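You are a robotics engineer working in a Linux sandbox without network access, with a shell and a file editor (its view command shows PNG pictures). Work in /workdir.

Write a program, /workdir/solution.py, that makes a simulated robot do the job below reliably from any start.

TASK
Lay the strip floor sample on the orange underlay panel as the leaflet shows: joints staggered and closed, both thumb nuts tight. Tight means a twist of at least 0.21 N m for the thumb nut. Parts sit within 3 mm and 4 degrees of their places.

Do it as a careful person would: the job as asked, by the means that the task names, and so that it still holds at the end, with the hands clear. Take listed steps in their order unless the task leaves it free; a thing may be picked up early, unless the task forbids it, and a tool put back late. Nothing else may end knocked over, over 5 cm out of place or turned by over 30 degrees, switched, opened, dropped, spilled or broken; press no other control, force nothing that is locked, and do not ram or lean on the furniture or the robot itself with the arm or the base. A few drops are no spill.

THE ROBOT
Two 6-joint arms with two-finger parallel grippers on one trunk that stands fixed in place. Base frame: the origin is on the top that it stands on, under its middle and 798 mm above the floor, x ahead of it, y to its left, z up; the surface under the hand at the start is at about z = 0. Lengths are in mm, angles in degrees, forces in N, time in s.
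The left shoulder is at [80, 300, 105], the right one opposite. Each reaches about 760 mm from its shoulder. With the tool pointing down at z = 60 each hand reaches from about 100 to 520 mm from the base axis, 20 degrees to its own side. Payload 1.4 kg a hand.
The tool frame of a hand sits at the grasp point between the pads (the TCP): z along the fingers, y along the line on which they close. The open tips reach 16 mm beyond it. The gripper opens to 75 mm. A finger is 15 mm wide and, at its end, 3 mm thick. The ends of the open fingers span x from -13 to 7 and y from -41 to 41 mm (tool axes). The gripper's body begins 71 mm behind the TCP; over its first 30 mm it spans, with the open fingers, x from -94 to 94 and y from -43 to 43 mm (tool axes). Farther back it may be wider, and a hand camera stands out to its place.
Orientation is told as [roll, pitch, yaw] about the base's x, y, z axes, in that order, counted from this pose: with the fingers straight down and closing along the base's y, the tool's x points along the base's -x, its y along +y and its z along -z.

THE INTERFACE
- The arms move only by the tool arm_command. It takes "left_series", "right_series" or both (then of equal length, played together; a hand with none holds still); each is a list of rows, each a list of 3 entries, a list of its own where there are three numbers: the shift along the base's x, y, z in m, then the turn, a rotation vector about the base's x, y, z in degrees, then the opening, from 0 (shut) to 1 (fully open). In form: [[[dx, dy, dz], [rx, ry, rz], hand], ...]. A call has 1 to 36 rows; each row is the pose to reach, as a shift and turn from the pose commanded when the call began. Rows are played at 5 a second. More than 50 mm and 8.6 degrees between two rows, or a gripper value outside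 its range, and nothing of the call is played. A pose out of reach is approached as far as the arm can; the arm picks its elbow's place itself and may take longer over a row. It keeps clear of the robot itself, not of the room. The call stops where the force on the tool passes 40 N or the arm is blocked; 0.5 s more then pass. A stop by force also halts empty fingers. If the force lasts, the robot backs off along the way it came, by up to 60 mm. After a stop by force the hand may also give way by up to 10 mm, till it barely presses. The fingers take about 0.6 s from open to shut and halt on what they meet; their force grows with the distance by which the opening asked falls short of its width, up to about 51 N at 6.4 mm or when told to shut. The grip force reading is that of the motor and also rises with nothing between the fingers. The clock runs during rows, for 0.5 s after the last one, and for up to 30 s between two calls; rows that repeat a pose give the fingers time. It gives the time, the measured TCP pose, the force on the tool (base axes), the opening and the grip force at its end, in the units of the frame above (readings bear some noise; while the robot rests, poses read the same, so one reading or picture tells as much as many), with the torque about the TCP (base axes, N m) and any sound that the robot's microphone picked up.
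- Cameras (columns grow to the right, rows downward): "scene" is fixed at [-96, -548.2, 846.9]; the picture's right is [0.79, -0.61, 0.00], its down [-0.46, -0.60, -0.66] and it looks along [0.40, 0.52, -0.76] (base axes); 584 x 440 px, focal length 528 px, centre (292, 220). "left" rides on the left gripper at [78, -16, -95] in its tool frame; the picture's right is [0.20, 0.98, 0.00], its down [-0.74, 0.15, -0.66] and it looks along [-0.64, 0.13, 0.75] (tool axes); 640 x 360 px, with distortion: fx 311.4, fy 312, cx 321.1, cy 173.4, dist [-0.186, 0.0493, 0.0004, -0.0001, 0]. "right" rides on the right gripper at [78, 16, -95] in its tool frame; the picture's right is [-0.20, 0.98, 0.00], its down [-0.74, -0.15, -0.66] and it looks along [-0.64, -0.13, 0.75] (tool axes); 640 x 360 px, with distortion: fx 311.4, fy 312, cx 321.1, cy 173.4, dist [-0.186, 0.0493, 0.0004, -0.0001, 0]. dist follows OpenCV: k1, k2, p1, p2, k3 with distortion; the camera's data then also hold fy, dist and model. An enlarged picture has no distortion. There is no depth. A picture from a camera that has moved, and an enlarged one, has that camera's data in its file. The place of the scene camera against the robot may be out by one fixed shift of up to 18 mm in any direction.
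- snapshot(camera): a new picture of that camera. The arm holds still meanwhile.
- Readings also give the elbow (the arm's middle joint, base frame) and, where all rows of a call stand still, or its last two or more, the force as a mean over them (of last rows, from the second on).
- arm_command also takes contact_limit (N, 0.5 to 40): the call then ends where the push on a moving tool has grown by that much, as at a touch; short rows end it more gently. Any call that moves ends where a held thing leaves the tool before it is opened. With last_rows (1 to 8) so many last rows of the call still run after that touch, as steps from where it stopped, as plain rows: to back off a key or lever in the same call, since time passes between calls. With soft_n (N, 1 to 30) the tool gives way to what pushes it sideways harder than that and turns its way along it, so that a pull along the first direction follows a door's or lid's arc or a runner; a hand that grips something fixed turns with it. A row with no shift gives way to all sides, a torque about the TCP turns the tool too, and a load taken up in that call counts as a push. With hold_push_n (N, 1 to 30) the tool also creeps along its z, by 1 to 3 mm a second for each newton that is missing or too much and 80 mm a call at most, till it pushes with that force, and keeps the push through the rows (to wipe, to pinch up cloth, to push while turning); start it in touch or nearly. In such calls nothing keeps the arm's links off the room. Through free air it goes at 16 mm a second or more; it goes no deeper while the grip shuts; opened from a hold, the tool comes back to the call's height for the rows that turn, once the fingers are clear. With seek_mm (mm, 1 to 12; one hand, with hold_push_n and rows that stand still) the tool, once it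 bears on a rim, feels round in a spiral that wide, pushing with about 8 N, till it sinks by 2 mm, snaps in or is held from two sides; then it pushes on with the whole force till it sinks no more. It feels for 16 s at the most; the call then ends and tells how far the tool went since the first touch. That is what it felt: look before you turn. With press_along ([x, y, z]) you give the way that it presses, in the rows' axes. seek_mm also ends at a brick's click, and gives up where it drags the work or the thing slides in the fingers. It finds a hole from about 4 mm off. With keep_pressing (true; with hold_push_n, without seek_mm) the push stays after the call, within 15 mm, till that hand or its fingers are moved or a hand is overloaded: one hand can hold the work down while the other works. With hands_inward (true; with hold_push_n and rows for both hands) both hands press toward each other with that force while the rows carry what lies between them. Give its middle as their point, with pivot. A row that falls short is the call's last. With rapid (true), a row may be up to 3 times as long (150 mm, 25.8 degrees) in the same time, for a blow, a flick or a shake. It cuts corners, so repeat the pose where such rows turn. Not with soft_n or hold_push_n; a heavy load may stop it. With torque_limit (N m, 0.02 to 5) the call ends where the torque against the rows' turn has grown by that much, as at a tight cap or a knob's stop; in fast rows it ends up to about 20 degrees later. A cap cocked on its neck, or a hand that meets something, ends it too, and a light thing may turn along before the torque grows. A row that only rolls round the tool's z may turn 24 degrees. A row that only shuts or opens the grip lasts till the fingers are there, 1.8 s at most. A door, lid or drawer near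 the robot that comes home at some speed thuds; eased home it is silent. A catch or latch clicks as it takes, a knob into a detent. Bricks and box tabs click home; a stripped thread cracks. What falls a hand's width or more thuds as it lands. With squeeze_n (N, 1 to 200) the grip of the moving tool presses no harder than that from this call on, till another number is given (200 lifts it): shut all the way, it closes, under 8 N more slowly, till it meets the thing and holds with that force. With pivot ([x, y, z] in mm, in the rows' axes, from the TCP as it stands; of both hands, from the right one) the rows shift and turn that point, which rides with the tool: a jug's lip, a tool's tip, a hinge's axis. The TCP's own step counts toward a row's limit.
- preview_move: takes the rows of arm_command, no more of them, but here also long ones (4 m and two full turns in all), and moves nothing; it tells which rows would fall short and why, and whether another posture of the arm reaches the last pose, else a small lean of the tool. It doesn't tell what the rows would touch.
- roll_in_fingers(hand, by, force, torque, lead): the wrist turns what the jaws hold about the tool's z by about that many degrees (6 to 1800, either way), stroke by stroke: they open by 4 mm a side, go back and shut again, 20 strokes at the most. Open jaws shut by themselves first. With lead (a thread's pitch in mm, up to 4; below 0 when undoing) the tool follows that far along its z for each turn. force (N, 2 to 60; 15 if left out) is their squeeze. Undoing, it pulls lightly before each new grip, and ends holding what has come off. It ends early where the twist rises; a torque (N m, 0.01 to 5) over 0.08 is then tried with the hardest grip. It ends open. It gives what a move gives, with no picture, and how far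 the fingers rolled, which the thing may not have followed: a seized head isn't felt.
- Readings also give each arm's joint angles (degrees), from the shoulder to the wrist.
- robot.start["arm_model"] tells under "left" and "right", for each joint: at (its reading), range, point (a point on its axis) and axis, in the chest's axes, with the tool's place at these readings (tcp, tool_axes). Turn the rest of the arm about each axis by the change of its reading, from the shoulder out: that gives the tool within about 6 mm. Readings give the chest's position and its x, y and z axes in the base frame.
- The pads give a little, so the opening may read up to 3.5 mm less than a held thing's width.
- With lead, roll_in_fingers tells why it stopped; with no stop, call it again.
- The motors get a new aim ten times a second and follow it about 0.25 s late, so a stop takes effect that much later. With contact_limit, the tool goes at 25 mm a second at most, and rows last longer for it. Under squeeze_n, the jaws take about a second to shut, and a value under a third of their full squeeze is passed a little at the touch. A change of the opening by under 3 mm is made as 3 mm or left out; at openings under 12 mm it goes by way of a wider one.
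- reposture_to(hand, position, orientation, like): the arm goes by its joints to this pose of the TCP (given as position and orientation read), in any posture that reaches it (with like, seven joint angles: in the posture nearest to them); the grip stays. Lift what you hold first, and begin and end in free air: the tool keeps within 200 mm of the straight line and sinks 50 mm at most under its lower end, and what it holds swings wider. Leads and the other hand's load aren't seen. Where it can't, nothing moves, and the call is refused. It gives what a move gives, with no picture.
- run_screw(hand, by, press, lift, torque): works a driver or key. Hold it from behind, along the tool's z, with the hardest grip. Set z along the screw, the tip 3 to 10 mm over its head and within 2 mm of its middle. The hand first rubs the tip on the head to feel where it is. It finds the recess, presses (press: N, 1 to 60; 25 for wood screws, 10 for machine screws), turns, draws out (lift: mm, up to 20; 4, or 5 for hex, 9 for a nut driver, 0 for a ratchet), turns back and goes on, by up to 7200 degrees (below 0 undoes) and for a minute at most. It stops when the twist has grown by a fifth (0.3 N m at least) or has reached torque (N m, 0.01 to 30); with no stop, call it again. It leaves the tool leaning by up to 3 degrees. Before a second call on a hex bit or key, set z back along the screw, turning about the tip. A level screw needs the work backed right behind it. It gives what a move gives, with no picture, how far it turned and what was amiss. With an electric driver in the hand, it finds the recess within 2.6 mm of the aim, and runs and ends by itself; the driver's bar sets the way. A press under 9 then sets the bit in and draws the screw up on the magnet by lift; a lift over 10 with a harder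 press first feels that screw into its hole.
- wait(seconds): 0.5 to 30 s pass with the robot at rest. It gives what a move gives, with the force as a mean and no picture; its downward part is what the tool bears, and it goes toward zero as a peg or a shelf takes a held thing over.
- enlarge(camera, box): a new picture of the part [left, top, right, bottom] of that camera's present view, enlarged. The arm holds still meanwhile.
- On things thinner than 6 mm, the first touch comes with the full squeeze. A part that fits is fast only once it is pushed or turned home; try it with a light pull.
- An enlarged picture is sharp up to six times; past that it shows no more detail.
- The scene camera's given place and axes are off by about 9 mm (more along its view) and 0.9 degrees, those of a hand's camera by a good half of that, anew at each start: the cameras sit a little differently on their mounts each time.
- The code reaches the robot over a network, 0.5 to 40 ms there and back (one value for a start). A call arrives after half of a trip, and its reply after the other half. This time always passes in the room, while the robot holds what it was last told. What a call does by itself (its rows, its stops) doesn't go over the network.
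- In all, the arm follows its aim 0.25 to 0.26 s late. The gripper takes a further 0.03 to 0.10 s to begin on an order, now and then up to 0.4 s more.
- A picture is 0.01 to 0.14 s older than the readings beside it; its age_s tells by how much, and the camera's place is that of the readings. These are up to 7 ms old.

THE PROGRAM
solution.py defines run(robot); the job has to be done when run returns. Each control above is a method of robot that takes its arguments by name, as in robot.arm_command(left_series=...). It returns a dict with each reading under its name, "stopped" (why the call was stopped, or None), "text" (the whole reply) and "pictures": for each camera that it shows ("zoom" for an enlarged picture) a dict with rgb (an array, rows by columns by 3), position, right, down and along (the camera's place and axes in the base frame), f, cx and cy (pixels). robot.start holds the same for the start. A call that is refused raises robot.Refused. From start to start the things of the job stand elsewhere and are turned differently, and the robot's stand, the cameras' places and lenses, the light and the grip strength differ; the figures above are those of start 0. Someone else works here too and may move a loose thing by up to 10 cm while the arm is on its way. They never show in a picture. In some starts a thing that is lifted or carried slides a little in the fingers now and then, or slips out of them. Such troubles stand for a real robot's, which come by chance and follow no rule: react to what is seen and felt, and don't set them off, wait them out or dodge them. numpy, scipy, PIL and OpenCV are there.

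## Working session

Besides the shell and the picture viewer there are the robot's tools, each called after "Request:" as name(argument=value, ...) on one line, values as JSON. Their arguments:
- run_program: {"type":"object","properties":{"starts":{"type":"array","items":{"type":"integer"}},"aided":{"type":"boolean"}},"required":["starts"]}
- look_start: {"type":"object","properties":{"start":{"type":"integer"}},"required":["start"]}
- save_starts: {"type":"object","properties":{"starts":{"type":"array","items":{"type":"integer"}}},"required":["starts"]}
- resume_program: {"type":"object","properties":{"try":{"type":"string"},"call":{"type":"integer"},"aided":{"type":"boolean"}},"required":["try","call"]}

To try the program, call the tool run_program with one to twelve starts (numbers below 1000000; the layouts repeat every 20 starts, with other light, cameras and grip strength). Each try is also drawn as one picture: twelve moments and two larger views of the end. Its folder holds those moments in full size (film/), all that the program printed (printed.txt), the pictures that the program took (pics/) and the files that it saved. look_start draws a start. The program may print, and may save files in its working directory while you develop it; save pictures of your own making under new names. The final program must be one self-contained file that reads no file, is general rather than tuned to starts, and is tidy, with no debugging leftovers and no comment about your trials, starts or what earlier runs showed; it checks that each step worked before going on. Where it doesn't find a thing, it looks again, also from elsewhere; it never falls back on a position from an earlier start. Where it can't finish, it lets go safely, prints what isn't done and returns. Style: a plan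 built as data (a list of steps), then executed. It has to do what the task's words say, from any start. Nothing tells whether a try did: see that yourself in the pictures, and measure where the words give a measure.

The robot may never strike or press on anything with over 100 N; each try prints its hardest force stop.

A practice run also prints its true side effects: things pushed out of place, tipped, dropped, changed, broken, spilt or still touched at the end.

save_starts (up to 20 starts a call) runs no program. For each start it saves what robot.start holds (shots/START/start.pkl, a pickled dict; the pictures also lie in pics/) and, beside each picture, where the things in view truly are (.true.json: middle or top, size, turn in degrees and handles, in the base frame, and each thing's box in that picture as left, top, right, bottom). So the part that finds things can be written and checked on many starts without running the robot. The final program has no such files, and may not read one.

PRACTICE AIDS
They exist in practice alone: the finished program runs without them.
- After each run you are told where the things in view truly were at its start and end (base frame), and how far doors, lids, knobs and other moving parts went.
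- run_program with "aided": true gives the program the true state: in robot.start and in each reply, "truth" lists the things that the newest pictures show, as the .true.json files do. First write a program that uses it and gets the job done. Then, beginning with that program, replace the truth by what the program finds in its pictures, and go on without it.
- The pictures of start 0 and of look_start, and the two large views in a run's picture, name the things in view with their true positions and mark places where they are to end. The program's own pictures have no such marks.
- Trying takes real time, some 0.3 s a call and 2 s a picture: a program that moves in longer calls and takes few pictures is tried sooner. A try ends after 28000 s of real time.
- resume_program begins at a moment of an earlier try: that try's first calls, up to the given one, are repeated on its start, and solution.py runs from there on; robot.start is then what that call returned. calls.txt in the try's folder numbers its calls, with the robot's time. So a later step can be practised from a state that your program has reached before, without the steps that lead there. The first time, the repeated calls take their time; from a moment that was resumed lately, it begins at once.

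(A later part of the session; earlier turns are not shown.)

```bash
cd /workdir && cat src/s4_arm.py
```

```text
# ---------------------------------------------------------------- arms

FULL_OPENING = 75.0
LOWEST_JOINTS = np.array([-148, -88, 2, -88, -88, -118.0])
HIGHEST_JOINTS = np.array([148, 118, 150, 88, 88, 118.0])
FINGERS_DOWN = spin(Y, 180)
# Link masses (kg) and their places, from the upper arm outward.
MASSES = [(1.5, (0, 0, 132)), (1.0, (120, 0, 55)), (0.45, (60, 0, 0)), (0.4, (20, 0, 0)), (0.8, (70, 0, -15))]
# What the readings leave out, as usual values and standard deviations: the joints' offsets, the
# camera's mount, the arm's foot, and the give of the joints in degrees per N m.
USUAL_ERRORS = np.array([0] * 12 + [0, 0, 0, 0, -1, 0] + [0, 0, 0, 0.25, 0.45, 0])
ERROR_SPREAD = np.array([2, 1.2, 1.2, 3, 2.5, 3] + [3.5, 3.5, 5.5, 0.35, 0.35, 0.35] + [4, 4, 4, 0.4, 0.5, 0.3]
                        + [0.01, 0.07, 0.1, 0.15, 0.15, 0.2])
# A dying shake of the joints, which leaves each in the middle of its friction's dead band.
SHAKE = np.outer((-1.0) ** np.arange(9) * np.linspace(1, 0, 9), (0.3, 0.5, -0.7, 0.6, 0.4, 0.4))
# A finger's sections: z, the x of its back edge, and its thickness.
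FINGER = np.array([(-71, -60, 14), (-56, -60, 27), (-22, -38, 12), (-2, -24, 5), (9, -13, 3.6), (16, -5, 3)])
FINGER_FRONT = 7.0


def finger_points(low, high, gap):
    """Points on the faces of the finger on the +y side, with its pad at y = 0."""
    rows = []
    for z in spaced(low, high, gap):
        back, thickness = (np.interp(z, FINGER[:, 0], FINGER[:, column]) for column in (1, 2))
        rows.append(grid(spaced(back, FINGER_FRONT, gap), (0, thickness), [z]))
    return np.concatenate(rows)


def both_fingers(points, opening):
    points = points + (0, opening / 2, 0)
    return np.r_[points, points * (1, -1, 1)]


FINGER_ENDS, FINGER_ROOTS = finger_points(-22, 16, 3.8), finger_points(-71, -28, 11)
GRIPPER_BODY = np.r_[grid(spaced(-94, 94, 13), spaced(-43, 43, 13), [-71]),
                     grid(spaced(-94, 100, 25), (-58, 58), (-101, -125)),
                     grid((-94, 100), spaced(-58, 58, 25), (-101, -125))]
BALL = unit(grid((-1, 0, 1), (-1, 0, 1), (-1, 0, 1))) * 50


class Arm:
    """One arm: its geometry, the errors of its readings, and the calls that move it."""

    def __init__(self, robot, name):
        self.robot, self.name = robot, name
        self.side = 1 if name == "left" else -1
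        self.foot = shift(60, 300 * self.side, 0)
        self.mount = shift(78, -16 * self.side, -95) @ spin(Z, 90 - 11.7 * self.side) @ spin(X, -41.03)
        self.errors, self.calibrated = USUAL_ERRORS, False
        self.drift = np.eye(4)
        self.load, self.grip_width = None, 0.0
        self.opening = FULL_OPENING
        self.take_note(robot.start)
        self.aim = None

    def links(self, q):
        """The frames of the six joints and of the tool, as the readings count them."""
        offsets = [self.foot @ shift(z=105), shift(20), shift(z=264) @ spin(Y, -90), shift(245, 0, 60), shift(74),
                   np.eye(4)]
        frames = [np.eye(4)]
        for offset, axis, angle in zip(offsets, (Z, Y, Y, Y, Z, X), np.moveaxis(q, -1, 0)):
            frames.append(frames[-1] @ offset @ spin(axis, angle))
        return frames[1:] + [frames[-1] @ shift(166.3, 0, -44) @ spin(Y, 90)]

    def read_pose(self, q):
        return self.links(q)[-1]

    def read_joints(self, pose):
        """The joint angles for a tool pose as it is read; far beyond the limits if out of reach."""
        wrist = apply(pose, (-44, 0, -166.3)) - apply(self.foot, (0, 0, 105))
        azimuth = np.arctan2(wrist[..., Y], wrist[..., X])
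        hand = spin(Z, -azimuth / RAD) @ pose @ spin(Y, -90)
        pitch = np.arctan2(-hand[..., 2, 0], hand[..., 0, 0])
        out = np.hypot(wrist[..., X], wrist[..., Y]) - 20 - 74 * np.cos(pitch)
        up = wrist[..., Z] + 74 * np.sin(pitch)
        upper, fore, span = 264, np.hypot(245, 60), np.hypot(out, up)
        cosine = (upper ** 2 + span ** 2 - fore ** 2) / (2 * upper * span)
        shoulder = np.arctan2(out, up) - np.arccos(np.clip(cosine, -1, 1))
        forearm = np.arctan2(60, 245) - np.arctan2(up - upper * np.cos(shoulder), out - upper * np.sin(shoulder))
        q = np.stack([azimuth, shoulder, forearm - shoulder + np.pi / 2, pitch - forearm,
                      np.arcsin(np.clip(hand[..., 1, 0], -1, 1)), np.arctan2(-hand[..., 1, 2], hand[..., 1, 1])], -1)
        return np.where(np.abs(cosine)[..., None] > 0.995, 999, q / RAD)

    def weights(self, q):
        """The torques of gravity on the joints, in N m."""
        frames = self.links(q)
        moments = [mass * apply(frame, place) for frame, (mass, place) in zip(frames[1:], MASSES)]
        torques = [np.zeros(np.shape(q)[:-1])]
        for j, axis in enumerate((Y, Y, Y, Z, X)):
            frame = frames[j + 1]
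            lever = sum(moments[j:]) - sum(mass for mass, _ in MASSES[j:]) * frame[..., :3, 3]
            torques.append((lever[..., X] * frame[..., Y, axis] - lever[..., Y] * frame[..., X, axis]) * 9.81e-3)
        return np.stack(torques, -1)

    def tool(self, q, errors=None):
        """Where the tool truly is at these readings; drift is what the last close look added."""
        errors = self.errors if errors is None else errors
        true_joints = q + errors[..., :6] + errors[..., 18:] * self.weights(q)
        return self.drift @ self.foot @ twist(errors[..., 12:18]) @ inv(self.foot) @ self.read_pose(true_joints)

    def camera_in_tool(self, errors=None):
        return self.mount @ twist((self.errors if errors is None else errors)[..., 6:12])

    def camera(self, q, errors=None):
        return self.tool(q, errors) @ self.camera_in_tool(errors)

    def joints(self, pose):
        """The readings at which the tool truly has this pose."""
        foot = self.drift @ self.foot @ twist(self.errors[12:18]) @ inv(self.foot)
        q = self.read_joints(inv(foot) @ pose) - self.errors[:6]
        return q - self.errors[18:] * self.weights(q)

    def leeway(self, q):
        """The least distance of a joint from its limit."""
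        true = q + self.errors[:6]
        return np.minimum(np.minimum(q, true + 2) - LOWEST_JOINTS, HIGHEST_JOINTS - np.maximum(q, true - 2)).min(-1)

    def raised(self, q, height):
        """Joint angles that lift the tool by that much, leaning it as little as its reach allows."""
        pose, lean = self.tool(q), np.array([0, 3, 6, 10, 15, 20, 27, 35, -5, -10, -20])
        axis = (np.sin(q[0] * RAD), -np.cos(q[0] * RAD), 0)
        options = self.joints(stepped(pose, np.c_[np.tile((0, 0, height), (len(lean), 1)), lean[:, None] * axis]))
        usable = self.leeway(options) > min(3, self.leeway(q) - 0.5)
        return options[usable.argmax()] if usable.any() else q

    def bones(self, q):
        """The middles of balls that together hold the arm and its hand."""
        frames = self.links(q + self.errors[:6])
        spots = [(1, [(0, 0, 60), (0, 0, 160)]), (2, [(0, 0, 0), (80, 0, 50), (160, 0, 60)]), (3, [(0, 0, 0)]),
                 (4, [(0, 0, 0)]), (6, [(-44, 0, -110), (10, 0, -105), (60, 0, -105), (-15, 0, -35)])]
        return np.concatenate([apply(frames[link], places) for link, places in spots], -2)

    def hand_hulls(self):
        """The convex pieces of the fingers and of their slide, in the tool's frame."""
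        pieces = [finger_points(low, high, 100) for low, high in zip(FINGER[:-1, 0], FINGER[1:, 0])]
        hulls = [half for piece in pieces for half in np.split(both_fingers(piece, self.width), 2)]
        return hulls + [grid((-70, -5), (y, y + 22), (-56, -101)) for y in np.arange(-66, 66, 22)]

    def blinds(self):
        """The pieces of the hand that its own camera sees, in that camera's frame."""
        return [apply(inv(self.camera_in_tool()), hull) for hull in self.hand_hulls()]

    def hulls(self, q):
        """Convex pieces that hold the whole arm."""
        return [apply(self.tool(q), hull) for hull in self.hand_hulls()] + list(self.bones(q)[:-1, None] + BALL)

    # -- calls

    def take_note(self, reply):
        roll, pitch, yaw = reply[self.name + "_orientation"]
        pose = shift(*reply[self.name + "_position"]) @ spin(Z, yaw) @ spin(Y, pitch) @ spin(X, roll) @ FINGERS_DOWN
        self.q = self.read_joints(pose)
        self.width = reply[self.name + "_width"]
        self.reply = reply

    @property
    def pose(self):
        return self.tool(self.q)

    def play(self, joints, openings=None, **options):
        """Sends the arm through rows of joint angles, and tells what stopped it, if anything."""
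        openings = np.broadcast_to(self.opening if openings is None else openings, len(joints))
        for first in range(0, len(joints), 36):
            batch = joints[first:first + 36]
            steps = between(self.read_pose(self.aim), self.read_pose(batch))
            rows = [[(step[:3] / 1000).tolist(), step[3:].tolist(), float(opening / FULL_OPENING)]
                    for step, opening in zip(steps, openings[first:])]
            self.take_note(self.robot.arm_command(**{self.name + "_series": rows}, **options))
            self.aim = self.q if self.reply["stopped"] else batch[-1]
            dev.motion(self, batch, options)  #dev
            if self.load and self.width < self.grip_width - 6:
                name, self.load = self.load.shape.name, None
                raise Trouble("the %s slipped out of the fingers" % name)
            if self.reply["stopped"]:
                return self.reply["stopped"]
        return None

    def rows(self, path, speed, turn_rate=40.0):
        """Rows that go along finely spaced joint angles at a speed in mm/s."""
        poses = self.read_pose(path)
        steps = between(poses[:-1], poses[1:])
        rows = np.r_[0, np.cumsum(np.maximum(norm(steps[:, :3]) / speed, norm(steps[:, 3:]) / turn_rate)) * 5]
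        marks = np.linspace(0, rows[-1], int(rows[-1]) + 2)[1:]
        return np.stack([np.interp(marks, rows, column) for column in path.T], -1)

    def follow(self, path, speed=220.0, ending=np.zeros((0, 6))):
        """Goes along a path of joint angles, and then through offsets from its end."""
        rows = self.rows(np.r_[[self.aim], path], speed)
        stopped = self.play(np.r_[rows, rows[-1] + ending])
        if stopped:
            raise Trouble("the %s arm was stopped: %s" % (self.name, stopped))

    def line(self, start, goal):
        """The joint angles on the straight way between two true poses."""
        step = between(start, goal)
        shares = np.linspace(0, 1, int(max(norm(step[:3]) / 3, norm(step[3:]) / 2)) + 2)
        path = self.joints(stepped(start, shares[:, None] * step))
        if self.leeway(path).min() < min(-1, self.leeway(self.q) - 1):
            raise Trouble("the way is out of the %s arm's reach" % self.name)
        return path

    def glide(self, goal, speed=70.0, shake=0.0):
        """Takes the tool straight to a true pose, and returns by how much it misses it."""
        self.follow(self.line(self.pose, goal)[1:], speed, SHAKE * shake if shake else SHAKE[-1:])
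        dev.say('   glide', self.name, between(self.pose, goal), self.reply[self.name + '_wrist_force'])  #dev
        return between(self.pose, goal)

    def settle(self, goal, tolerance=0.5, speed=70.0):
        """Glides to a true pose and makes up for sag and friction; returns by how much it misses it."""
        miss = self.glide(goal, speed, 1)
        for _ in range(2):
            if tolerance < norm(miss[:3]) < 4:
                self.follow([self.aim + self.joints(goal) - self.q], speed, SHAKE * 0.9)
                miss = between(self.pose, goal)
                dev.say('   settle', self.name, miss)  #dev
        return miss

    def lift(self, height):
        self.follow(np.linspace(self.q, self.raised(self.q, height), 12)[1:], 90)

    def jaws(self, opening, **options):
        self.opening = min(opening, FULL_OPENING)
        self.play(np.tile(self.aim, (2, 1)), **options)

    def anchor(self, q):
        """Goes to joint angles by a call that names the pose outright, so that the aim is known."""
        pose = self.read_pose(q)
        angles = Rotation.from_matrix((pose @ inv(FINGERS_DOWN))[:3, :3]).as_euler("xyz", degrees=True)
        self.take_note(self.robot.reposture_to(hand=self.name, position=pose[:3, 3].tolist(),
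                                               orientation=angles.tolist()))
        self.aim = q
```

```bash
cd /workdir && cat src/s5_cell.py
```

```text
# ---------------------------------------------------------------- the work place

class Ground:
    """The height of whatever stands on the table, in cells of a millimetre."""

    LOW, HIGH = np.array([-150, -850]), np.array([850, 850])
    XS, YS = np.arange(LOW[0], HIGH[0])[:, None], np.arange(LOW[1], HIGH[1])[None]

    def __init__(self, things, bare=False, least=0):
        """Unless the ground is bare, what lies away from the things of the job is taken to be tall."""
        heights = np.zeros(self.HIGH - self.LOW, np.float32)
        if not bare:
            self.assume(heights, things)
        for thing in things:
            for box in thing.shape.boxes:
                self.draw(heights, apply(thing.pose, box), thing.pose[:3, :3])
        self.maps = {0: np.maximum(heights, least)}

    def assume(self, heights, things):
        known = {thing.shape: thing for thing in things}
        heights[:] = 55
        for thing in things:
            margin = {BOARD: (120, 100, 0), LEAFLET: 0}.get(thing.shape, 45)
            outline = apply(thing.pose, grid(*zip(thing.shape.low - margin, thing.shape.high + margin)))
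            cv2.fillConvexPoly(heights, cv2.convexHull(np.array([self.cell(point) for point in outline])), 0)
        if LEAFLET not in known:
            foot = known[BOARD].pose[X, 3] + 205 if BOARD in known else 530
            np.maximum(heights, np.clip((self.XS - foot) * 2.3, 0, 280), out=heights, casting="unsafe")
        heights[np.hypot(self.XS, self.YS) < 55] = 1000

    def cell(self, point):
        return tuple(int(v) for v in np.round(point[:2] - self.LOW)[::-1])

    def draw(self, heights, corners, axes):
        low = np.clip(np.floor(corners[:, :2].min(0)).astype(int) - self.LOW, 0, heights.shape)
        high = np.clip(np.ceil(corners[:, :2].max(0)).astype(int) + 1 - self.LOW, 0, heights.shape)
        patch = heights[low[0]:high[0], low[1]:high[1]]
        if not patch.size:
            return
        inside = np.zeros(patch.shape, np.uint8)
        outline = np.round(corners[:, :2] - self.LOW - low)[:, ::-1].astype(np.int32)
        cv2.fillConvexPoly(inside, cv2.convexHull(outline), 1)
        xs, ys = self.XS[low[0]:high[0]], self.YS[:, low[1]:high[1]]
        top = np.full(patch.shape, corners[:, Z].max())
        for normal in np.r_[axes.T, -axes.T]:
            if normal[Z] > 0.2:
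                top = np.minimum(top, ((corners @ normal).max() - normal[X] * xs - normal[Y] * ys) / normal[Z])
        np.maximum(patch, top * inside, out=patch)

    def heights(self, points, margin=0):
        """The height of the tallest thing within the margin of each point."""
        if margin not in self.maps:
            square = round(margin * 0.41)
            grown = cv2.dilate(self.maps[0], np.ones((2 * square + 1,) * 2, np.uint8))
            cross = cv2.getStructuringElement(cv2.MORPH_CROSS, (3, 3))
            self.maps[margin] = cv2.dilate(grown, cross, iterations=margin - square)
        at = np.clip(points[..., :2] - self.LOW + 0.5, 0, self.HIGH - self.LOW - 1).astype(np.int32)
        return self.maps[margin][at[..., 0], at[..., 1]]

    def room(self, points, margin):
        """The least height of a list of points over everything that lies within the margin."""
        return (points[..., Z] - self.heights(points, margin)).min(-1)


class Cell:
    """The robot and what is known about the table before it."""

    HIGH_POSTURE = np.array([-8, 88, 62.0])

    def __init__(self, robot):
        self.robot = robot
        self.arms = [Arm(robot, "left"), Arm(robot, "right")]
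        self.panel = self.board = self.leaflet = None
        self.parts, self.laid = [], []
        self.sure, self.watcher = False, None
        self.random = np.random.default_rng(0)
        self.chart = None

    def other(self, arm):
        return self.arms[arm is self.arms[0]]

    def fixtures(self):
        return [thing for thing in (self.panel, self.board, self.leaflet) if thing]

    def things(self):
        return self.fixtures() + self.parts + self.laid

    def ground(self):
        """The height map as things stand now; while their places are in doubt, all of it is tall."""
        key = self.sure, np.round([thing.pose for thing in self.things()], 1).tobytes()
        if self.chart is None or self.chart[0] != key:
            self.chart = key, Ground(self.things(), least=0 if self.sure else 90)
        return self.chart[1]

    def ground_without(self, part):
        """The height map with the part lifted off."""
        return Ground([Thing(part.shape, shift(z=-200) @ part.pose) if thing is part else thing for thing in self.things()])

    def move_panel(self, pose):
        """Takes note of where the panel is, with all that is laid on it."""
        change = levelled(pose, BOARD_TOP) @ inv(self.panel.pose)
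        for thing in [self.panel] + self.laid:
            thing.pose = change @ thing.pose

    # -- moving

    def headroom(self, arm, q):
        """How high the arm, its hand and what it holds stay over everything near."""
        points = np.r_[both_fingers(np.r_[FINGER_ENDS[::9], FINGER_ROOTS[::3]], arm.width), GRIPPER_BODY[::2]]
        if arm.load:
            shape = arm.load.shape
            outline = grid(*(spaced(low, high, 20) for low, high in zip(shape.low, shape.high)))
            points = np.r_[points, apply(arm.load.pose, outline)]
        balls = (arm.bones(q)[..., 4:8, None, :] + BALL[::2]).reshape(np.shape(q)[:-1] + (-1, 3))
        return self.ground().room(np.concatenate([apply(arm.tool(q), points), balls], -2), 18)

    def gap(self, arm, q, other_q=None):
        """How far the arm keeps from the other one."""
        other = self.other(arm)
        theirs = other.bones(other.q if other_q is None else other_q)
        return norm(arm.bones(q)[..., None, :] - theirs[..., None, :, :]).min((-1, -2)) - 125

    def route(self, arm, start, goal):
        """Joint angles that lead from start to goal over everything, as low as is safe."""
        def stairs(q):
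            high = np.r_[q[0], self.HIGH_POSTURE, q[4:]]
            return ([q] + [arm.raised(q, height) for height in (25, 55, 95)]
                    + [high, np.r_[np.clip(q[0], -40, 40), self.HIGH_POSTURE + (-15, 0, 10), 0, q[5]]])

        up, down = stairs(start), stairs(goal)
        for first, second in sorted(itertools.product(range(6), repeat=2), key=lambda pair: norm(pair)):
            corners = up[:min(first, 2)] + [up[first], down[second]] + down[:min(second, 2)][::-1]
            path = np.concatenate([np.linspace(a, b, int(np.abs(b - a).max() / 1.5) + 2)[1:]
                                   for a, b in zip(corners, corners[1:])])
            room = self.headroom(arm, np.r_[[start], path])
            away = [np.abs(path - end)[:, :5].max(1) * 0.8 for end in (start, goal)]
            needed = np.minimum(30, np.minimum(room[0] + away[0], room[-1] + away[1])) - 3
            if (room[1:] > needed).all() and self.gap(arm, path).min() > min(0, self.gap(arm, start) - 1):
                return path
        return None

    def travel(self, arm, goal, rest=1):
        """Takes the arm through free air to these joint angles, with the other arm out of its way."""
        if self.watcher is None:
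            self.park(self.other(arm))
        path = self.route(arm, arm.q, goal)
        if path is None:
            raise Trouble("no free way for the %s arm" % arm.name)
        arm.follow(path, ending=np.zeros((rest, 6)))
        if norm(between(arm.read_pose(goal), arm.read_pose(arm.q))[:3]) > 30:
            raise Trouble("the %s arm didn't get through" % arm.name)

    def parking(self, arm):
        return np.r_[55 * arm.side, self.HIGH_POSTURE, 0, 0]

    def parked(self, arm):
        return np.abs(arm.q - self.parking(arm))[:4].max() < 5

    def park(self, arm):
        if not self.parked(arm):
            arm.drift = np.eye(4)
            path = self.route(arm, arm.q, np.r_[self.parking(arm)[:5], arm.q[5]])
            if path is None:
                raise Trouble("the %s arm can't get out of the way" % arm.name)
            arm.follow(path)

    # -- looking

    def look(self, arm):
        """A picture from the hand's camera."""
        view = View(self.robot.snapshot(camera=arm.name)["pictures"][arm.name], arm.camera(arm.q))
        view.arm, view.q, other = arm, arm.q, self.other(arm)
        hulls = [] if self.parked(other) else [apply(inv(view.pose), hull) for hull in other.hulls(other.q)]
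        view.cover(arm.blinds() + hulls, 2 if arm.calibrated else 6)
        return view

    def postures(self, arm, count):
        """Random safe postures in which the camera looks down on the table."""
        low, high = (-70, -30, 50, 35, -65, -112), (70, 45, 125, 84, 65, 112)
        q = self.random.uniform(low, high, (count, 6))
        camera = arm.camera(q)
        q = q[(camera[:, Z, Z] < -0.6) & (camera[:, Z, 3] > 200) & (camera[:, X, 3] > 130) & (arm.leeway(q) > 3)]
        room = np.concatenate([self.headroom(arm, some) for some in np.array_split(q, 8)])
        return q[(room > 45) & (self.gap(arm, q, self.parking(self.other(arm))) > 30)]

    def viewpoint(self, arm, points, near, distance, unlike=()):
        """A safe posture not far from another in which the camera shows the points steeply, or None."""
        q = arm.raised(near, 60) + self.random.normal(size=(3000, 6)) * (9, 14, 14, 16, 16, 30)
        q = q[arm.leeway(q) > 3]
        shown, distances = self.prospect(arm, q, points)
        ray = arm.camera(q)[:, :3, 3] - points.mean(0)
        cost = (12 * (1 - shown.mean(1)) + (np.log(norm(ray) / distance) * 4) ** 2
                + 8 * np.maximum(0.88 - unit(ray)[:, Z], 0) + np.abs(q - near).max(1) / 60)
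        for view in unlike:
            cost += 2 * np.maximum(1 - norm(unit(ray) - unit(view.eye - points.mean(0))) / 0.5, 0)
        best = q[np.argsort(cost)[:150]]
        safe = best[(self.headroom(arm, best) > 25) & (self.gap(arm, best, self.parking(self.other(arm))) > 10)]
        return safe[0] if len(safe) else None

    def prospect(self, arm, q, points):
        """Which points the camera would show from each posture, and how far away they would be."""
        view = View(self.robot.start["pictures"][arm.name], np.eye(4))
        view.cover(arm.blinds(), 3)
        local = apply(inv(arm.camera(q)), points)
        return view.shows(view.lens(local), 12), norm(local)

    def tour(self, arm, postures):
        """Gives a picture from each of the postures that can be got to, the nearest first."""
        pending = list(postures)
        while pending:
            q = pending.pop(int(np.argmin([np.abs(q - arm.q).max() for q in pending])))
            if self.route(arm, arm.q, q) is not None:
                self.travel(arm, q, rest=2)
                yield self.look(arm)

    def scan(self, arm, spots, count, earlier=()):
        """Takes that many pictures, chosen so that each spot is seen steeply and more than once."""
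        self.park(self.other(arm))
        pool = self.postures(arm, 16000)
        shown, distance = self.prospect(arm, pool, spots)
        height = arm.camera(pool)[:, Z, 3:]
        worth = shown * np.minimum(1, 330 / distance) * (height / distance) ** 2
        total, chosen = np.zeros(len(spots)), []
        for view in earlier:
            distance = norm(spots - view.eye)
            total += view.shows(view.pixels(spots)) * np.minimum(1, 330 / distance) * (view.eye[Z] / distance) ** 2
        for _ in range(count):
            best = int(np.argmax(np.sqrt(total + worth + 0.05).sum(1)))
            total, worth[best] = total + worth[best], 0
            chosen.append(pool[best])
        return list(self.tour(arm, chosen))


def spot_panel(view):
    """The panel as one picture shows it, found by its orange underlay, or None."""
    overhead = Overhead((120, -480), (680, 480), 5)
    colours, shown = overhead.picture(view, BOARD_TOP + UNDERLAY)
    red, green, blue = np.moveaxis(colours, -1, 0)
    orange = np.where(shown, red - green, 0)
    if shown.sum() < 1500:
        return None
    level = 0.72 * np.percentile(orange[shown], 96)
    merit = np.where(shown, np.clip((orange - level) / 15, -1, 1), 0)
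    (mean, x, y, yaw), = overhead.peaks(lambda yaw: overhead.filled(merit, (240, 236), yaw), range(0, 90, 4))
    if mean < 0.3:
        return None
    tries = []
    for quarter in range(4):
        panel = Thing(PANEL, flat(x, y, BOARD_TOP, yaw + 90 * quarter) @ shift(y=11))
        for spread in ((10, 10, 12, 3, 3, 2.5), (3, 3, 5, 1.5, 1.5, 0.7)):
            fit(panel, [view], spread)
        tries.append(panel)
    tries.sort(key=lambda panel: -panel.score)
    dev.say('spot', round(mean, 2), x, y, yaw, [(round(p.score, 2), p.seen) for p in tries])  #dev
    return tries[0] if tries[0].score > max(0.55, tries[1].score + 0.06) else None


Sighting = collections.namedtuple("Sighting", "view pose weight score")


class Calibration:
    """Finds the errors of both arms' readings, and the panel's pose, from pictures of the panel."""

    COUNT = len(ERROR_SPREAD)
    SPREAD = np.r_[ERROR_SPREAD, ERROR_SPREAD, 200, 200, 100]
    USUAL = np.r_[USUAL_ERRORS, USUAL_ERRORS, 0, 0, 0]
    UNMODELLED = np.diag(np.array([0.6, 0.6, 0.5, 0.15, 0.15, 0.1]) ** 2)

    def __init__(self, cell):
        self.cell, self.sightings = cell, []
        self.state, self.covariance = self.USUAL, np.diag(self.SPREAD ** 2)
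        self.first_pose = None

    def panel_pose(self, state):
        return self.first_pose @ flat(state[..., -3], state[..., -2], 0, state[..., -1])

    def expected(self, arm, q, state):
        """The panel's pose in the camera's frame."""
        first = self.COUNT * self.cell.arms.index(arm)
        return inv(arm.camera(q, state[..., first:first + self.COUNT])) @ self.panel_pose(state)

    def slopes(self, arm, q):
        """How the panel, as seen from each posture, would move in its own frame with the unknowns."""
        nudged = self.expected(arm, q[..., None, :], self.state + np.eye(len(self.state)) * 0.01)
        return np.swapaxes(untwist(inv(self.expected(arm, q, self.state))[..., None, :, :] @ nudged), -1, -2) * 100

    def add(self, view, panel):
        if self.first_pose is None:
            self.first_pose = levelled(panel.pose, BOARD_TOP)
        noise = 2 * np.linalg.inv(panel.information + np.eye(6) * 1e-3) + self.UNMODELLED
        new = Sighting(view, inv(view.pose) @ panel.pose, np.linalg.cholesky(np.linalg.inv(noise)).T, panel.score)
        self.sightings = [sighting for sighting in self.sightings if sighting.view is not view] + [new]
        self.solve()

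    def misses(self, state):
        rows = []
        for arm in self.cell.arms:
            own = [(entry.view.q, entry.pose, entry.weight) for entry in self.sightings if entry.view.arm is arm]
            if own:
                q, seen, weight = (np.array(column) for column in zip(*own))
                miss = untwist(inv(self.expected(arm, q, state[..., None, :])) @ seen)
                rows.append((weight @ miss[..., None])[..., 0])
        return np.concatenate(rows, -2)

    def solve(self):
        """Least squares in which a picture counts the less, the worse it agrees with the rest."""
        for number in range(5):
            miss = self.misses(self.state + np.r_[[0 * self.state], np.eye(len(self.state)) * 0.01])
            trust = 1 / np.sqrt(1 + (miss[0] ** 2).sum(-1, keepdims=True) / 25) if number > 1 else 1
            miss = (miss * trust).reshape(len(miss), -1)
            slope = (miss[1:] - miss[0]).T * 100
            self.covariance = np.linalg.inv(slope.T @ slope + np.diag(self.SPREAD ** -2.0))
            self.state = self.state - self.covariance @ (slope.T @ miss[0] + (self.state - self.USUAL) / self.SPREAD ** 2)
        for number, arm in enumerate(self.cell.arms):
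            arm.errors = self.state[number * self.COUNT:(number + 1) * self.COUNT]
        self.cell.panel = Thing(PANEL, self.panel_pose(self.state))

    def knows(self, arm):
        return sum(sighting.view.arm is arm for sighting in self.sightings)

    def learn(self, view):
        """Looks for the panel where it should be in the view, and learns from where it is."""
        view.pose = view.arm.camera(view.q)
        slope = self.slopes(view.arm, view.q)
        spread = 1.5 * slope @ self.covariance @ slope.T + 4 * self.UNMODELLED
        panel = fit(Thing(PANEL, self.cell.panel.pose), [view], spread, effort=1.5)
        if panel.seen > 110 and panel.score > 0.4:
            fit(panel, [view], (3, 3, 4, 0.9, 0.9, 0.6))
        dev.say('learn', view.arm.name, round(panel.score, 2), panel.seen, untwist(inv(self.cell.panel.pose) @ panel.pose))  #dev
        if panel.seen > 110 and panel.score > 0.62:
            self.add(view, panel)

    def weed(self):
        """Forgets the pictures that disagree with the rest."""
        self.sightings.sort(key=lambda sighting: self.cell.arms.index(sighting.view.arm))
        misses = (self.misses(self.state) ** 2).sum(-1)
        if misses.max() > 40 and len(misses) > 1:
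            del self.sightings[int(misses.argmax())]
            self.solve()
            self.weed()

    def start(self, views):
        """Finds the panel in some of one arm's views, beginning with the view that most others bear out."""
        for view in views:
            view.pose = view.arm.camera(view.q)
        found = [(spot_panel(view), view, view.pose) for view in views]
        found = sorted((entry for entry in found if entry[0]), key=lambda entry: -entry[0].score)
        if self.sightings:
            found = [entry for entry in found if abs(untwist(inv(self.cell.panel.pose) @ entry[0].pose)[5]) < 25]
        before, outcomes = (self.sightings, self.state, self.first_pose), []
        for panel, first, pose in found[:3]:
            self.sightings, self.state, self.first_pose = before
            first.pose = pose
            self.add(first, panel)
            for view in sorted(views, key=lambda view: norm(view.q - first.q))[1:]:
                self.learn(view)
            self.weed()
            merit = sum(sighting.score - 0.6 for sighting in self.sightings)
            outcomes.append((merit, self.sightings, self.state, self.first_pose))
        if outcomes:
            _, self.sightings, self.state, self.first_pose = max(outcomes, key=lambda outcome: outcome[0])
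            self.solve()
        return bool(outcomes)

    def refine(self, arm, count):
        """Takes pictures of the panel from the postures that tell most, and returns them."""
        cell, views = self.cell, []
        pool = cell.postures(arm, 16000)
        rim = grid((-125, 0, 125), (-125, 0, 120), [UNDERLAY])
        shown, distance = cell.prospect(arm, pool, apply(cell.panel.pose, rim))
        pool = pool[(shown.sum(1) >= 6) & (distance[:, 4] < 430)][:250]
        slopes, covariance, chosen = self.slopes(arm, pool), self.covariance, []
        for _ in range(min(count, len(pool))):
            totals = slopes @ covariance @ np.swapaxes(slopes, 1, 2) + 2 * self.UNMODELLED
            best = int(np.argmax(np.linalg.slogdet(totals)[1]))
            gain = covariance @ slopes[best].T
            covariance = covariance - gain @ np.linalg.solve(totals[best], gain.T)
            chosen.append(pool[best])
        for view in cell.tour(arm, chosen):
            self.learn(view)
            self.weed()
            views.append(view)
        return views


def calibrate(cell):
    """Finds the panel and calibrates both arms on it; returns the pictures taken on the way."""
    for arm in cell.arms:
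        arm.aim = arm.q
        arm.follow(np.linspace(arm.q, np.r_[arm.q[0], cell.HIGH_POSTURE, arm.q[4:]], 20))
        arm.anchor(cell.parking(arm))
    calibration, views = Calibration(cell), []
    for arm in cell.arms:
        spots = grid(spaced(130, 680, 50), spaced(-150, 620, 50) * arm.side, [15])
        own = cell.scan(arm, spots, 6)
        views += own
        for _ in range(3):
            if calibration.start(own):
                break
            own = cell.scan(arm, grid(spaced(200, 560, 40), spaced(-300, 300, 40), [15]), 3)
            views += own
        else:
            raise Trouble("the %s camera doesn't find the panel" % arm.name)
        for count in (6, 3, 3):
            if count == 6 or calibration.knows(arm) < 7:
                views += calibration.refine(arm, count)
        if calibration.knows(arm) < 5:
            raise Trouble("the %s arm could not be calibrated" % arm.name)
        arm.calibrated = True
        cell.park(arm)
    for view in views:
        view.cover(view.arm.blinds(), 2)
        calibration.learn(view)
    calibration.weed()
    for view in views:
        view.pose = view.arm.camera(view.q)
    dev.say('misses', (calibration.misses(calibration.state) ** 2).sum(-1), calibration.state)  #dev
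    return views
```

```bash
cd /workdir && cat src/s6_find.py src/s7_grips.py
```

```text
# ---------------------------------------------------------------- finding things

STOCK = {SKIRTING: 1, LONG: 4, THRESHOLD: 1, SHORT: 4, NUT: 2}
# The rectangle that each part shows from above, and the ways in which it may lie on a footprint.
OUTLINES = {SKIRTING: (240, 34), THRESHOLD: (240, 47), LONG: (145, 46), SHORT: (95, 46), NUT: (22, 22)}
WAYS = {SKIRTING: [((240, 22), np.eye(4)), ((240, 50), shift(0, -25, 11) @ spin(X, -90)),
                   ((240, 38), shift(0, 22, 11) @ spin(X, 90))],
        THRESHOLD: [((240, 44), shift(y=2))], LONG: [((145, 45), shift(y=-2))], SHORT: [((95, 45), shift(y=-2))]}


def find_board(cell, views):
    """The blue board under the panel."""
    middle = cell.panel.centre
    overhead = Overhead(middle - (420, 620, 0), middle + (420, 620, 0), 8)
    blueness = overhead.blend(views, BOARD_TOP, lambda red, green, blue: (blue - red) / (red + green + blue))
    wood, blue = np.nanpercentile(blueness, (35, 93))
    merit = np.nan_to_num(np.clip(((blueness - wood) / (blue - wood) - 0.75) * 5, -0.4, 1))
    merit[overhead.under(cell.panel, 0)] = 1
    (_, x, y, yaw), = overhead.peaks(lambda yaw: overhead.filled(merit, (760, 380), yaw), range(-180, 0, 2))
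    board = Thing(BOARD, flat(x, y, 0, yaw))
    fit(board, best_views(board, views, 12), (10, 10, 0.5, 0.05, 0.05, 1.5), [cell.panel])
    dev.say('board', round(board.score, 2), board.pose[:3, 3], yaw_of(board.pose))  #dev
    board.pose = levelled(board.pose, 0)
    return board if board.score > 0.45 else None


def find_leaflet(cell, views):
    """The leaflet that leans behind the board."""
    tries = []
    for along, yaw in itertools.product((-70, -25, 25, 70), (-5, 5)):
        leaflet = Thing(LEAFLET, cell.board.pose @ flat(along, 253, 0, yaw) @ spin(X, LEAFLET_SLOPE))
        seeing = best_views(leaflet, views, 7)
        for across, turn in ((18, 3.5), (4, 1)):
            fit(leaflet, seeing, level_spread(leaflet.pose, across, 1, 0.5, turn), [cell.panel], 0.6)
        tries.append(leaflet)
    leaflet = max(tries, key=lambda leaflet: leaflet.score)
    dev.say('leaflet', np.array([t.score for t in tries]), leaflet.pose[:3, 3], yaw_of(leaflet.pose))  #dev
    return leaflet if leaflet.score > 0.55 else None


def resting_poses(ground, size, x, y, yaw):
    """The poses in which a flat bottom of that size may rest on the ground about there."""
    spots = grid(spaced(2 - size[0] / 2, size[0] / 2 - 2, 4), spaced(2 - size[1] / 2, size[1] / 2 - 2, 4), [0])
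    heights = np.round(ground.heights(apply(flat(x, y, 0, yaw), spots)))
    if np.ptp(heights) < 2:
        return [flat(x, y, heights.max(), yaw)]
    poses = []
    for u, v in ((0, 0), (5, 0), (-5, 0), (0, 5), (0, -5)):
        plane = linprog((u, v, 1), -np.c_[spots[:, :2], np.ones(len(spots))], -heights, bounds=(None, None)).x
        pose = flat(x, y, plane[2], yaw) @ twist(np.r_[0, 0, 0, np.arctan([plane[1], -plane[0]]) / RAD, 0])
        if tilt_of(pose) < 30 and all(norm(untwist(inv(pose) @ other)[3:]) > 3.5 for other in poses):
            poses.append(pose)
    return poses or [flat(x, y, heights.max(), yaw)]


def nut_poses(ground, x, y):
    """The poses in which a nut may rest about there: upright, or leaning on a step."""
    ring = apply(spin(Z, np.arange(0, 360, 15)), (17, 0, 0))
    heights = ground.heights(ring + (x, y, 0))
    poses = [flat(x, y, z, 0) for z in {round(heights.min()), round(heights.max())}]
    if np.ptp(heights) > 2:
        uphill = (ring * (heights - heights.mean())[:, None]).sum(0)
        for lean, rise in ((13, 9), (28, 11), (46, 12)):
            pose = flat(x, y, heights.min() + rise, np.arctan2(uphill[Y], uphill[X]) / RAD)
            poses.append(pose @ spin(Y, -lean) @ shift(z=-NUT_HEIGHT / 2))
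    return poses


def quality(thing):
    """A score that is low unless both ends of a long part match as well."""
    return thing.score if thing.shape is NUT else min(thing.score, (thing.score + min(thing.ends)) / 2 + 0.05)


def best_fit(shape, poses, views, others):
    """The best match that the shape makes when it starts from each of these poses."""
    tries = [Thing(shape, pose) for pose in poses]
    views = best_views(tries[0], views, 6)
    for thing in tries:
        tilt = 5 if shape is NUT else 0.4 + 2 * (np.abs(thing.pose[Z, :3]).max() < 0.9995)
        spread = level_spread(thing.pose, {NUT: 3, SKIRTING: 3.5}.get(shape, 2.2), 1, tilt, 2)
        spread[X, X] += (shape.radius / 30) ** 2
        fit(thing, views, spread, others, 0.25)
    return max(tries, key=quality)


def look_again(thing, ground, views, others):
    """The best match among all the ways in which the part might lie where it is thought to be."""
    poses = lying_poses(ground, thing.shape, *thing.centre[:2], yaw_of(thing.pose))
    return best_fit(thing.shape, poses, views, others)


def overlap(thing, other):
    """Whether two things claim the same space."""
    for a, b in ((thing, other), (other, thing)):
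        inner = grid(*(spaced(low + 5, high - 5, 9) for low, high in zip(a.shape.low, a.shape.high)))
        local = apply(inv(b.pose) @ a.pose, inner)
        if ((local > b.shape.low) & (local < b.shape.high)).all(1).any():
            return True
    return False


def lying_poses(ground, shape, x, y, yaw):
    """The poses in which a part may lie about there, with its length along that yaw."""
    if shape is NUT:
        return nut_poses(ground, x, y)
    return [pose @ spin(Z, turn) @ way for size, way in WAYS[shape]
            for pose in resting_poses(ground, size, x, y, yaw) for turn in (0, 180)]


class Search:
    """Looks for parts in the views, between two corners of the table."""

    def __init__(self, cell, views, low, high, on_panel):
        self.cell, self.views, self.overhead = cell, views, Overhead(low, high, 2)
        self.ground = Ground([cell.panel, cell.board] + cell.laid, bare=True)
        self.floors = np.array([6] + on_panel * [BOARD_TOP + UNDERLAY, BOARD_TOP + UNDERLAY + STRIP_HEIGHT])
        points = self.overhead.points(0)
        self.floor = np.abs(self.ground.heights(points)[..., None] - self.floors).argmin(-1)
        self.edges = self.overhead.edges(views, np.r_[20, 23, 27, 31, self.floors[1:] + 18])
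        self.allowed = on_panel | ~self.overhead.under(cell.panel, 10)
        if cell.leaflet:
            local = apply(inv(levelled(cell.leaflet.pose, 0)), points)
            self.allowed &= (local[..., Y] < -5) | (np.abs(local[..., X]) > 205 + local[..., Y] / 3)
        self.found = []

    def map(self, rise, feature):
        values = np.choose(self.floor, [self.overhead.blend(self.views, z + rise, feature) for z in self.floors])
        return np.where(self.allowed, values, np.nan)

    def rating(self, shape):
        """What rates the places of a part: the skirting's lack of colour, a nut's yellow, else an outline."""
        overhead, size = self.overhead, OUTLINES[shape]
        if shape is SKIRTING:
            white = self.map(24, lambda red, green, blue:
                             green * np.clip(1.4 - np.abs((blue - red) / (red + green + blue) + 0.045) / 0.06, 0, 1))
            return lambda yaw: overhead.stands_out(white, size, yaw, 10)
        if shape is NUT:
            yellow = self.map(11, lambda red, green, blue: np.clip(green - 0.3 * red - 0.7 * blue, 10, 45))
            return lambda yaw: overhead.stands_out(yellow, size, yaw, 4)
        return lambda yaw: overhead.outlined(self.edges, size, yaw)

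    def candidates(self, shape, count):
        """The shape fitted at the best rated places that no part found so far explains."""
        yaws, others = [0] if shape is NUT else range(0, 180, 3), self.cell.things() + self.found
        peaks = self.overhead.peaks(self.rating(shape), yaws, 3 + 2 * count, self.allowed, (30, 22))
        for merit, x, y, yaw in peaks:
            if merit > peaks[0][0] * {NUT: 0.15, SKIRTING: 0.8}.get(shape, 0.55):
                spots = apply(flat(x, y, 0, yaw), grid([0], (-9, 0, 9) if shape in (SKIRTING, THRESHOLD) else [0], [0]))
                poses = [pose for spot in spots for pose in lying_poses(self.ground, shape, *spot[:2], yaw)]
                thing = best_fit(shape, poses, self.views, others)
                if thing.score > 0.42 and quality(thing) < 0.7:
                    thing = max(thing, look_again(thing, self.ground, self.views, others), key=quality)
                thing.merit = merit  #dev
                dev.G.setdefault('cand', []).append(thing)  #dev
                yield thing

    def take(self, thing):
        self.found.append(thing)
        local = apply(inv(thing.pose), self.overhead.points(thing.centre[Z])) - thing.shape.centre
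        beyond = (np.abs(local) - (thing.shape.high - thing.shape.centre)).max(-1)
        self.allowed &= beyond > 0
        self.edges[beyond < 4] = 0

    def find(self, wanted):
        """The parts that show well enough, at most so many of each shape as are wanted."""
        for shape in (shape for shape in STOCK if wanted.get(shape)):
            for thing in sorted(self.candidates(shape, wanted[shape]), key=quality, reverse=True):
                if (quality(thing) > 0.54 and sum(other.shape is shape for other in self.found) < wanted[shape]
                        and not any(overlap(thing, other) for other in self.cell.parts + self.cell.laid + self.found)):
                    self.take(thing)
        return self.found


def sight_panel(cell, views, pose, spread, others=()):
    """The panel fitted from a pose, with what is laid on it standing in the way."""
    laid = [Thing(thing.shape, pose @ inv(cell.panel.pose) @ thing.pose) for thing in cell.laid]
    return fit(Thing(PANEL, pose), views, spread, laid + cell.parts + list(others))


def refind_panel(cell, views):
    """Looks for the panel where it was, then round about; tells whether it was found."""
    views, spread = best_views(cell.panel, views, 6), (3, 3, 0.5, 0.1, 0.1, 1)
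    panel = sight_panel(cell, views, cell.panel.pose, spread)
    if panel.score < 0.62:
        middle, yaw = cell.panel.centre, yaw_of(cell.panel.pose)
        overhead = Overhead(middle - 330, middle + 330, 3)
        edges = overhead.edges(views, BOARD_TOP + np.array([0, UNDERLAY, RAIL_TOP, WALL_TOP]))
        near = np.hypot(overhead.xs - middle[X], overhead.ys - middle[Y]) < 150
        peaks = overhead.peaks(lambda turn: overhead.outlined(edges, (262, 255), turn),
                               yaw + np.arange(-45, 45, 1.5), 8, near, (12, 12))
        tries = [sight_panel(cell, views, flat(x, y, BOARD_TOP, turn + quarter), (5, 5, 0.5, 0.1, 0.1, 1.5))
                 for _, x, y, turn in peaks for quarter in (0, -90, 90)]
        panel = sight_panel(cell, views, max(tries + [panel], key=lambda panel: panel.score).pose, spread)
    dev.note('refind', cell, panel, views, untwist(inv(cell.panel.pose) @ panel.pose))  #dev
    if panel.score > 0.55:
        cell.move_panel(panel.pose)
    return panel.score > 0.55


def missing_parts(cell):
    known = collections.Counter(thing.shape for thing in cell.parts + cell.laid + [arm.load for arm in cell.arms] if thing)
    return {shape: count - known[shape] for shape, count in STOCK.items() if count > known[shape]}


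def take_stock(cell, views=()):
    """Finds where the panel and all loose parts are now, looking again while something is missing."""
    cell.sure, views, fresh = False, list(views), not views
    for arm in cell.arms:
        arm.drift = np.eye(4)
    middle = cell.board.centre
    low, high = np.array([110, middle[Y] - 600, 0]), middle + (370, 600, 0)
    for attempt in range(4):
        for arm in cell.arms:
            spots = grid(spaced(140, middle[X] + 270, 40), spaced(-60, 500, 40) * arm.side + middle[Y], [15])
            views += cell.scan(arm, spots, 5 if fresh and not attempt else 2, views)
        if not refind_panel(cell, views):
            continue
        known, cell.parts = cell.parts, []
        for part in known:
            seen = best_fit(part.shape, [part.pose], views, cell.things() + [other for other in known if other is not part])
            if quality(seen) > 0.56:
                cell.parts.append(seen)
        if missing_parts(cell):
            cell.parts += Search(cell, views, low, high, fresh or attempt > 0).find(missing_parts(cell))
        dev.say('stock', [(p.shape.name[:3], *p.centre.round().tolist(), round(yaw_of(p.pose)), round(quality(p), 2)) for p in cell.parts])  #dev
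        if not missing_parts(cell):
            break
    else:
        if not refind_panel(cell, views):
            raise Trouble("the panel is not to be found")
    cell.sure = True


def survey(cell):
    """Calibrates the arms and finds everything on the table."""
    views = calibrate(cell)
    for _ in range(3):
        cell.board = find_board(cell, views)
        if cell.board:
            cell.leaflet = find_leaflet(cell, views)
            return take_stock(cell, views)
        for arm in cell.arms:
            views += cell.scan(arm, grid(spaced(130, 680, 50), spaced(-150, 620, 50) * arm.side, [15]), 3, views)
    raise Trouble("the work board is not to be found")
# ---------------------------------------------------------------- choosing grips

# A move takes a part with the tool at a pose in the part's frame, to its goal or to a new grip.
Move = collections.namedtuple("Move", "cost part arm grip width staged")


class Grips:
    """The ways to take a shape across its y axis: tool poses in its frame, with their costs.

    A rough grip meets the faces at a slant, and only serves to bring a part nearer.
    """

    def __init__(self, shape, width, offsets, depths, slant, pitches=range(-36, 37, 6), frame=np.eye(4)):
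        turns = [0] if shape is NUT else (0, 180)
        turn, offset, depth, pitch, lean = grid(turns, offsets, depths, pitches, np.linspace(-slant, slant, 5)).T
        poses = spin(X, lean) @ spin(Z, turn) @ spin(Y, pitch) @ FINGERS_DOWN @ shift(-1, 0, -10)
        lowest = apply(poses, both_fingers(FINGER_ENDS, width + 10))[..., Z].min(-1)
        poses = frame @ shift(offset, 0, depth - lowest) @ poses
        cost = (2 * offset / shape.high[X]) ** 2 + (pitch / 25) ** 2 + np.abs(depth - depths[0]) / 5 + np.abs(lean) / 3
        body = apply(poses, GRIPPER_BODY)
        clear = ~((body > shape.low - 6) & (body < shape.high + 6)).all(-1).any(-1)
        self.width, self.poses, self.cost, self.rough = width, poses[clear], cost[clear], lean[clear] != 0


GRIPS = {LONG: Grips(LONG, 50, range(-50, 51, 10), (2.5, 5.5), 10),
         SHORT: Grips(SHORT, 50, range(-30, 31, 10), (2.5, 5.5), 10),
         THRESHOLD: Grips(THRESHOLD, 49, range(-60, 61, 15), (5, 7.5), 6),
         SKIRTING: Grips(SKIRTING, 22, range(-75, 76, 15), (18, 9, 26), 14),
         NUT: Grips(NUT, 29.5, [0], (3.5, 6), 14, range(-66, 67, 6))}
OPEN_TO_TAKE, OPEN_TO_LEAVE, STRAIGHT_RISE = 13.0, 4.0, 20.0


def reach_cost(arm, tools, rise=STRAIGHT_RISE):
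    """What it costs in joint leeway to be at each tool pose and a little above it."""
    leeway = np.minimum(arm.leeway(arm.joints(tools)), arm.leeway(arm.joints(shift(z=rise) @ tools)))
    return np.where(leeway > 1, 10 / np.maximum(leeway, 1), np.inf)


def room_cost(ground, tools, openings):
    """What it costs in clearance to have the hand at each tool pose, with each of the openings."""
    ends = apply(tools, np.concatenate([both_fingers(FINGER_ENDS, opening) for opening in openings]))
    roots, body = apply(tools, both_fingers(FINGER_ROOTS, max(openings))), apply(tools, GRIPPER_BODY)
    bulk = np.minimum(ground.room(roots, 5) + 3, ground.room(body, 10))
    cost = 0.8 * (ground.room(ends, 3) < 1) + 0.5 * (ground.room(ends, 5) < 1) + 12 / np.maximum(bulk, 1)
    return np.where((ground.room(ends, 1) > 1.2) & (bulk > 6), cost, np.inf)


def turned_copies(shape, pose):
    """The poses that are all the same for the part."""
    return pose @ spin(Z, np.arange(0, 360, 15.0)) if shape is NUT else pose[None]


def hold_costs(arm, ground, tools, openings, rise=STRAIGHT_RISE):
    cost = reach_cost(arm, tools, rise)
    near = np.isfinite(cost)
    if near.any():
        cost[near] += room_cost(ground, tools[near], openings)
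    return cost


def staging_poses(ground, shape):
    """Level places where a part can be put down for a new grip."""
    x, y, yaw = grid(spaced(170, 500, 30), spaced(-480, 480, 30), range(0, 360, 30 if shape is NUT else 20)).T
    reach = shape.high + (4, 4, 0)
    spots = apply(flat(x, y, 0, yaw), grid(spaced(-reach[X], reach[X], 15), spaced(-reach[Y], reach[Y], 15), [0]))
    floor = ground.heights(spots).min(-1)
    levels = np.array([0, BOARD_TOP, BOARD_TOP + UNDERLAY, BOARD_TOP + UNDERLAY + STRIP_HEIGHT])
    free = (ground.heights(spots, 10).max(-1) < floor + 1.5) & (np.abs(floor[:, None] - levels).min(-1) < 1.5)
    return flat(x, y, floor, yaw)[free]


class Planner:
    """Finds the cheapest way to bring a part to a goal: in one move, or by way of a new grip."""

    def __init__(self, cell, shape, goal, ground):
        self.cell, self.shape, self.grips = cell, shape, GRIPS[shape]
        self.goals, self.ground = turned_copies(shape, goal), ground
        self.laying = {arm: np.full(len(self.grips.cost), np.inf) for arm in cell.arms}
        for arm, costs in self.laying.items():
            costs[~self.grips.rough] = self.laying_costs(arm, self.grips.poses[~self.grips.rough]).min(0)

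    def laying_costs(self, arm, grips):
        openings = self.grips.width + np.array([0, OPEN_TO_LEAVE])
        rise = 8 if self.shape is NUT else STRAIGHT_RISE
        return hold_costs(arm, self.ground, self.goals[:, None] @ grips, openings, rise)

    def taking(self, arm, part, ground):
        """The cost of each grip on the part where it lies, and each grip in the frame of its pose."""
        grips = turned_copies(self.shape, np.eye(4))[:, None] @ self.grips.poses
        costs = hold_costs(arm, ground, part.pose @ grips, self.grips.width + np.array([0, OPEN_TO_TAKE]))
        return costs.min(0) + self.grips.cost, grips[costs.argmin(0), np.arange(costs.shape[1])]

    def shortlist(self, costs):
        """The numbers of the cheapest grip and of a few others that differ from it."""
        costs, chosen = costs.copy(), []
        while len(chosen) < 5 and np.isfinite(costs).any():
            chosen.append(int(costs.argmin()))
            costs[norm(between(self.grips.poses[chosen[-1]], self.grips.poses)[:, 3:]) < 14] = np.inf
        return chosen

    def stages(self, ground):
        """The places for a new grip, and what it costs to go on from each."""
        stages = staging_poses(ground, self.shape)
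        onward = np.full(len(stages), 60.0)
        for arm, laying in self.laying.items():
            for number in self.shortlist(laying + self.grips.cost):
                tools = stages @ self.grips.poses[number]
                onward = np.minimum(onward, reach_cost(arm, tools, 35) + laying[number] + self.grips.cost[number])
        if self.shape is NUT:
            onward = np.full(len(stages), 3.0)
        return stages, onward + stages[:, Z, 3] / 30 + norm(stages[:, :2, 3] - self.cell.panel.centre[:2] * 0.85) / 250

    def best_stage(self, arm, grip, ground, stages, onward):
        """The cost of the best place to leave a part that is held so, and the part's pose there."""
        if self.shape is NUT:
            grip = spin(Z, -np.arctan2(-grip[X, Y], grip[Y, Y]) / RAD) @ grip
            pitch = np.arctan2(-grip[X, Z], -grip[Z, Z]) / RAD
            relief = np.clip(pitch, -30, 30) - pitch
            stages = stages @ shift(z=9 * abs(np.sin(relief * RAD))) @ spin(Y, relief)
            onward = onward + abs(relief) / 8
        costs = reach_cost(arm, stages @ grip, 35) + onward
        near = np.argsort(costs)[:40]
        costs = costs[near] + room_cost(ground, stages[near] @ grip, self.grips.width + np.array([0, OPEN_TO_TAKE]))
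        return costs.min(), stages[near[costs.argmin()]] @ grip

    def best_move(self, parts):
        moves, options = [Move(np.inf, parts[0], None, None, 0, True)], []
        for part in parts:
            ground = self.cell.ground_without(part)
            for arm in self.cell.arms:
                costs, grips = self.taking(arm, part, ground)
                best = np.argmin(costs + self.laying[arm])
                moves.append(Move(costs[best] + self.laying[arm][best], part, arm, grips[best], self.grips.width, False))
                options += [(costs[number], part, arm, grips[number], ground) for number in self.shortlist(costs)]
        if min(move.cost for move in moves) > 11 and options:
            stages = self.stages(self.cell.ground_without(min(options, key=lambda option: option[0])[1]))
            for cost, part, arm, grip, ground in sorted(options, key=lambda option: option[0])[:10]:
                moves.append(Move(7 + cost + self.best_stage(arm, grip, ground, *stages)[0], part, arm, grip,
                                  self.grips.width, True))
        return min(moves, key=lambda move: move.cost)


def pushing_poses(shape, side, along, depth):
    """Poses of the shut hand, in the part's frame, in which it just touches that side (-1 or 1) of it."""
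    lean, pitch, turn = grid(range(-30, 31, 10), range(-30, 31, 10), range(0, 360, 15)).T
    poses = spin(X, lean) @ spin(Y, pitch) @ spin(Z, turn) @ FINGERS_DOWN
    points = apply(poses, both_fingers(finger_points(-8, 16, 1.5), 0))
    rise = depth - points[..., Z].min(-1)
    heights = points[..., Z] + rise[:, None]
    gaps = np.min([np.where((heights > box[:, Z].min()) & (heights < box[:, Z].max()),
                            side * points[..., Y] - (side * box[:, Y]).max(), np.inf) for box in shape.boxes], 0)
    touching = np.exp(gaps.min(-1, keepdims=True) - gaps)
    middle = (points[..., X] * touching).sum(-1) / touching.sum(-1)
    return shift(along - middle, -side * gaps.min(-1), rise) @ poses


def plan_push(cell, part, frame, side, stroke, depth, back_off):
    """The arm and the pose from which it pushes the part by a stroke, on that side of its frame."""
    ground, best = cell.ground_without(part), (np.inf, None, None)
    for along in (0, -12, 12):
        touches = pushing_poses(part.shape, side, along, depth)
        starts, ends = (frame @ shift(y=side * y) @ touches for y in (back_off, -stroke))
        for arm in cell.arms:
            q = arm.joints(starts)
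            cost = (reach_cost(arm, starts) + reach_cost(arm, ends) + np.abs(q - arm.q).max(1) / 30
                    + (1 + touches[:, Z, Z]) * 8 + 2 * cell.parked(arm) + abs(along) / 6)
            near = np.argsort(cost)[:60]
            cost = cost[near] + room_cost(ground, starts[near], [0]) + room_cost(ground, ends[near], [0])
            if cost.min() < best[0]:
                best = cost.min(), arm, touches[near[cost.argmin()]]
        if best[1]:
            return best[1:]
    raise Trouble("no way to push the %s" % part.shape.name)
```

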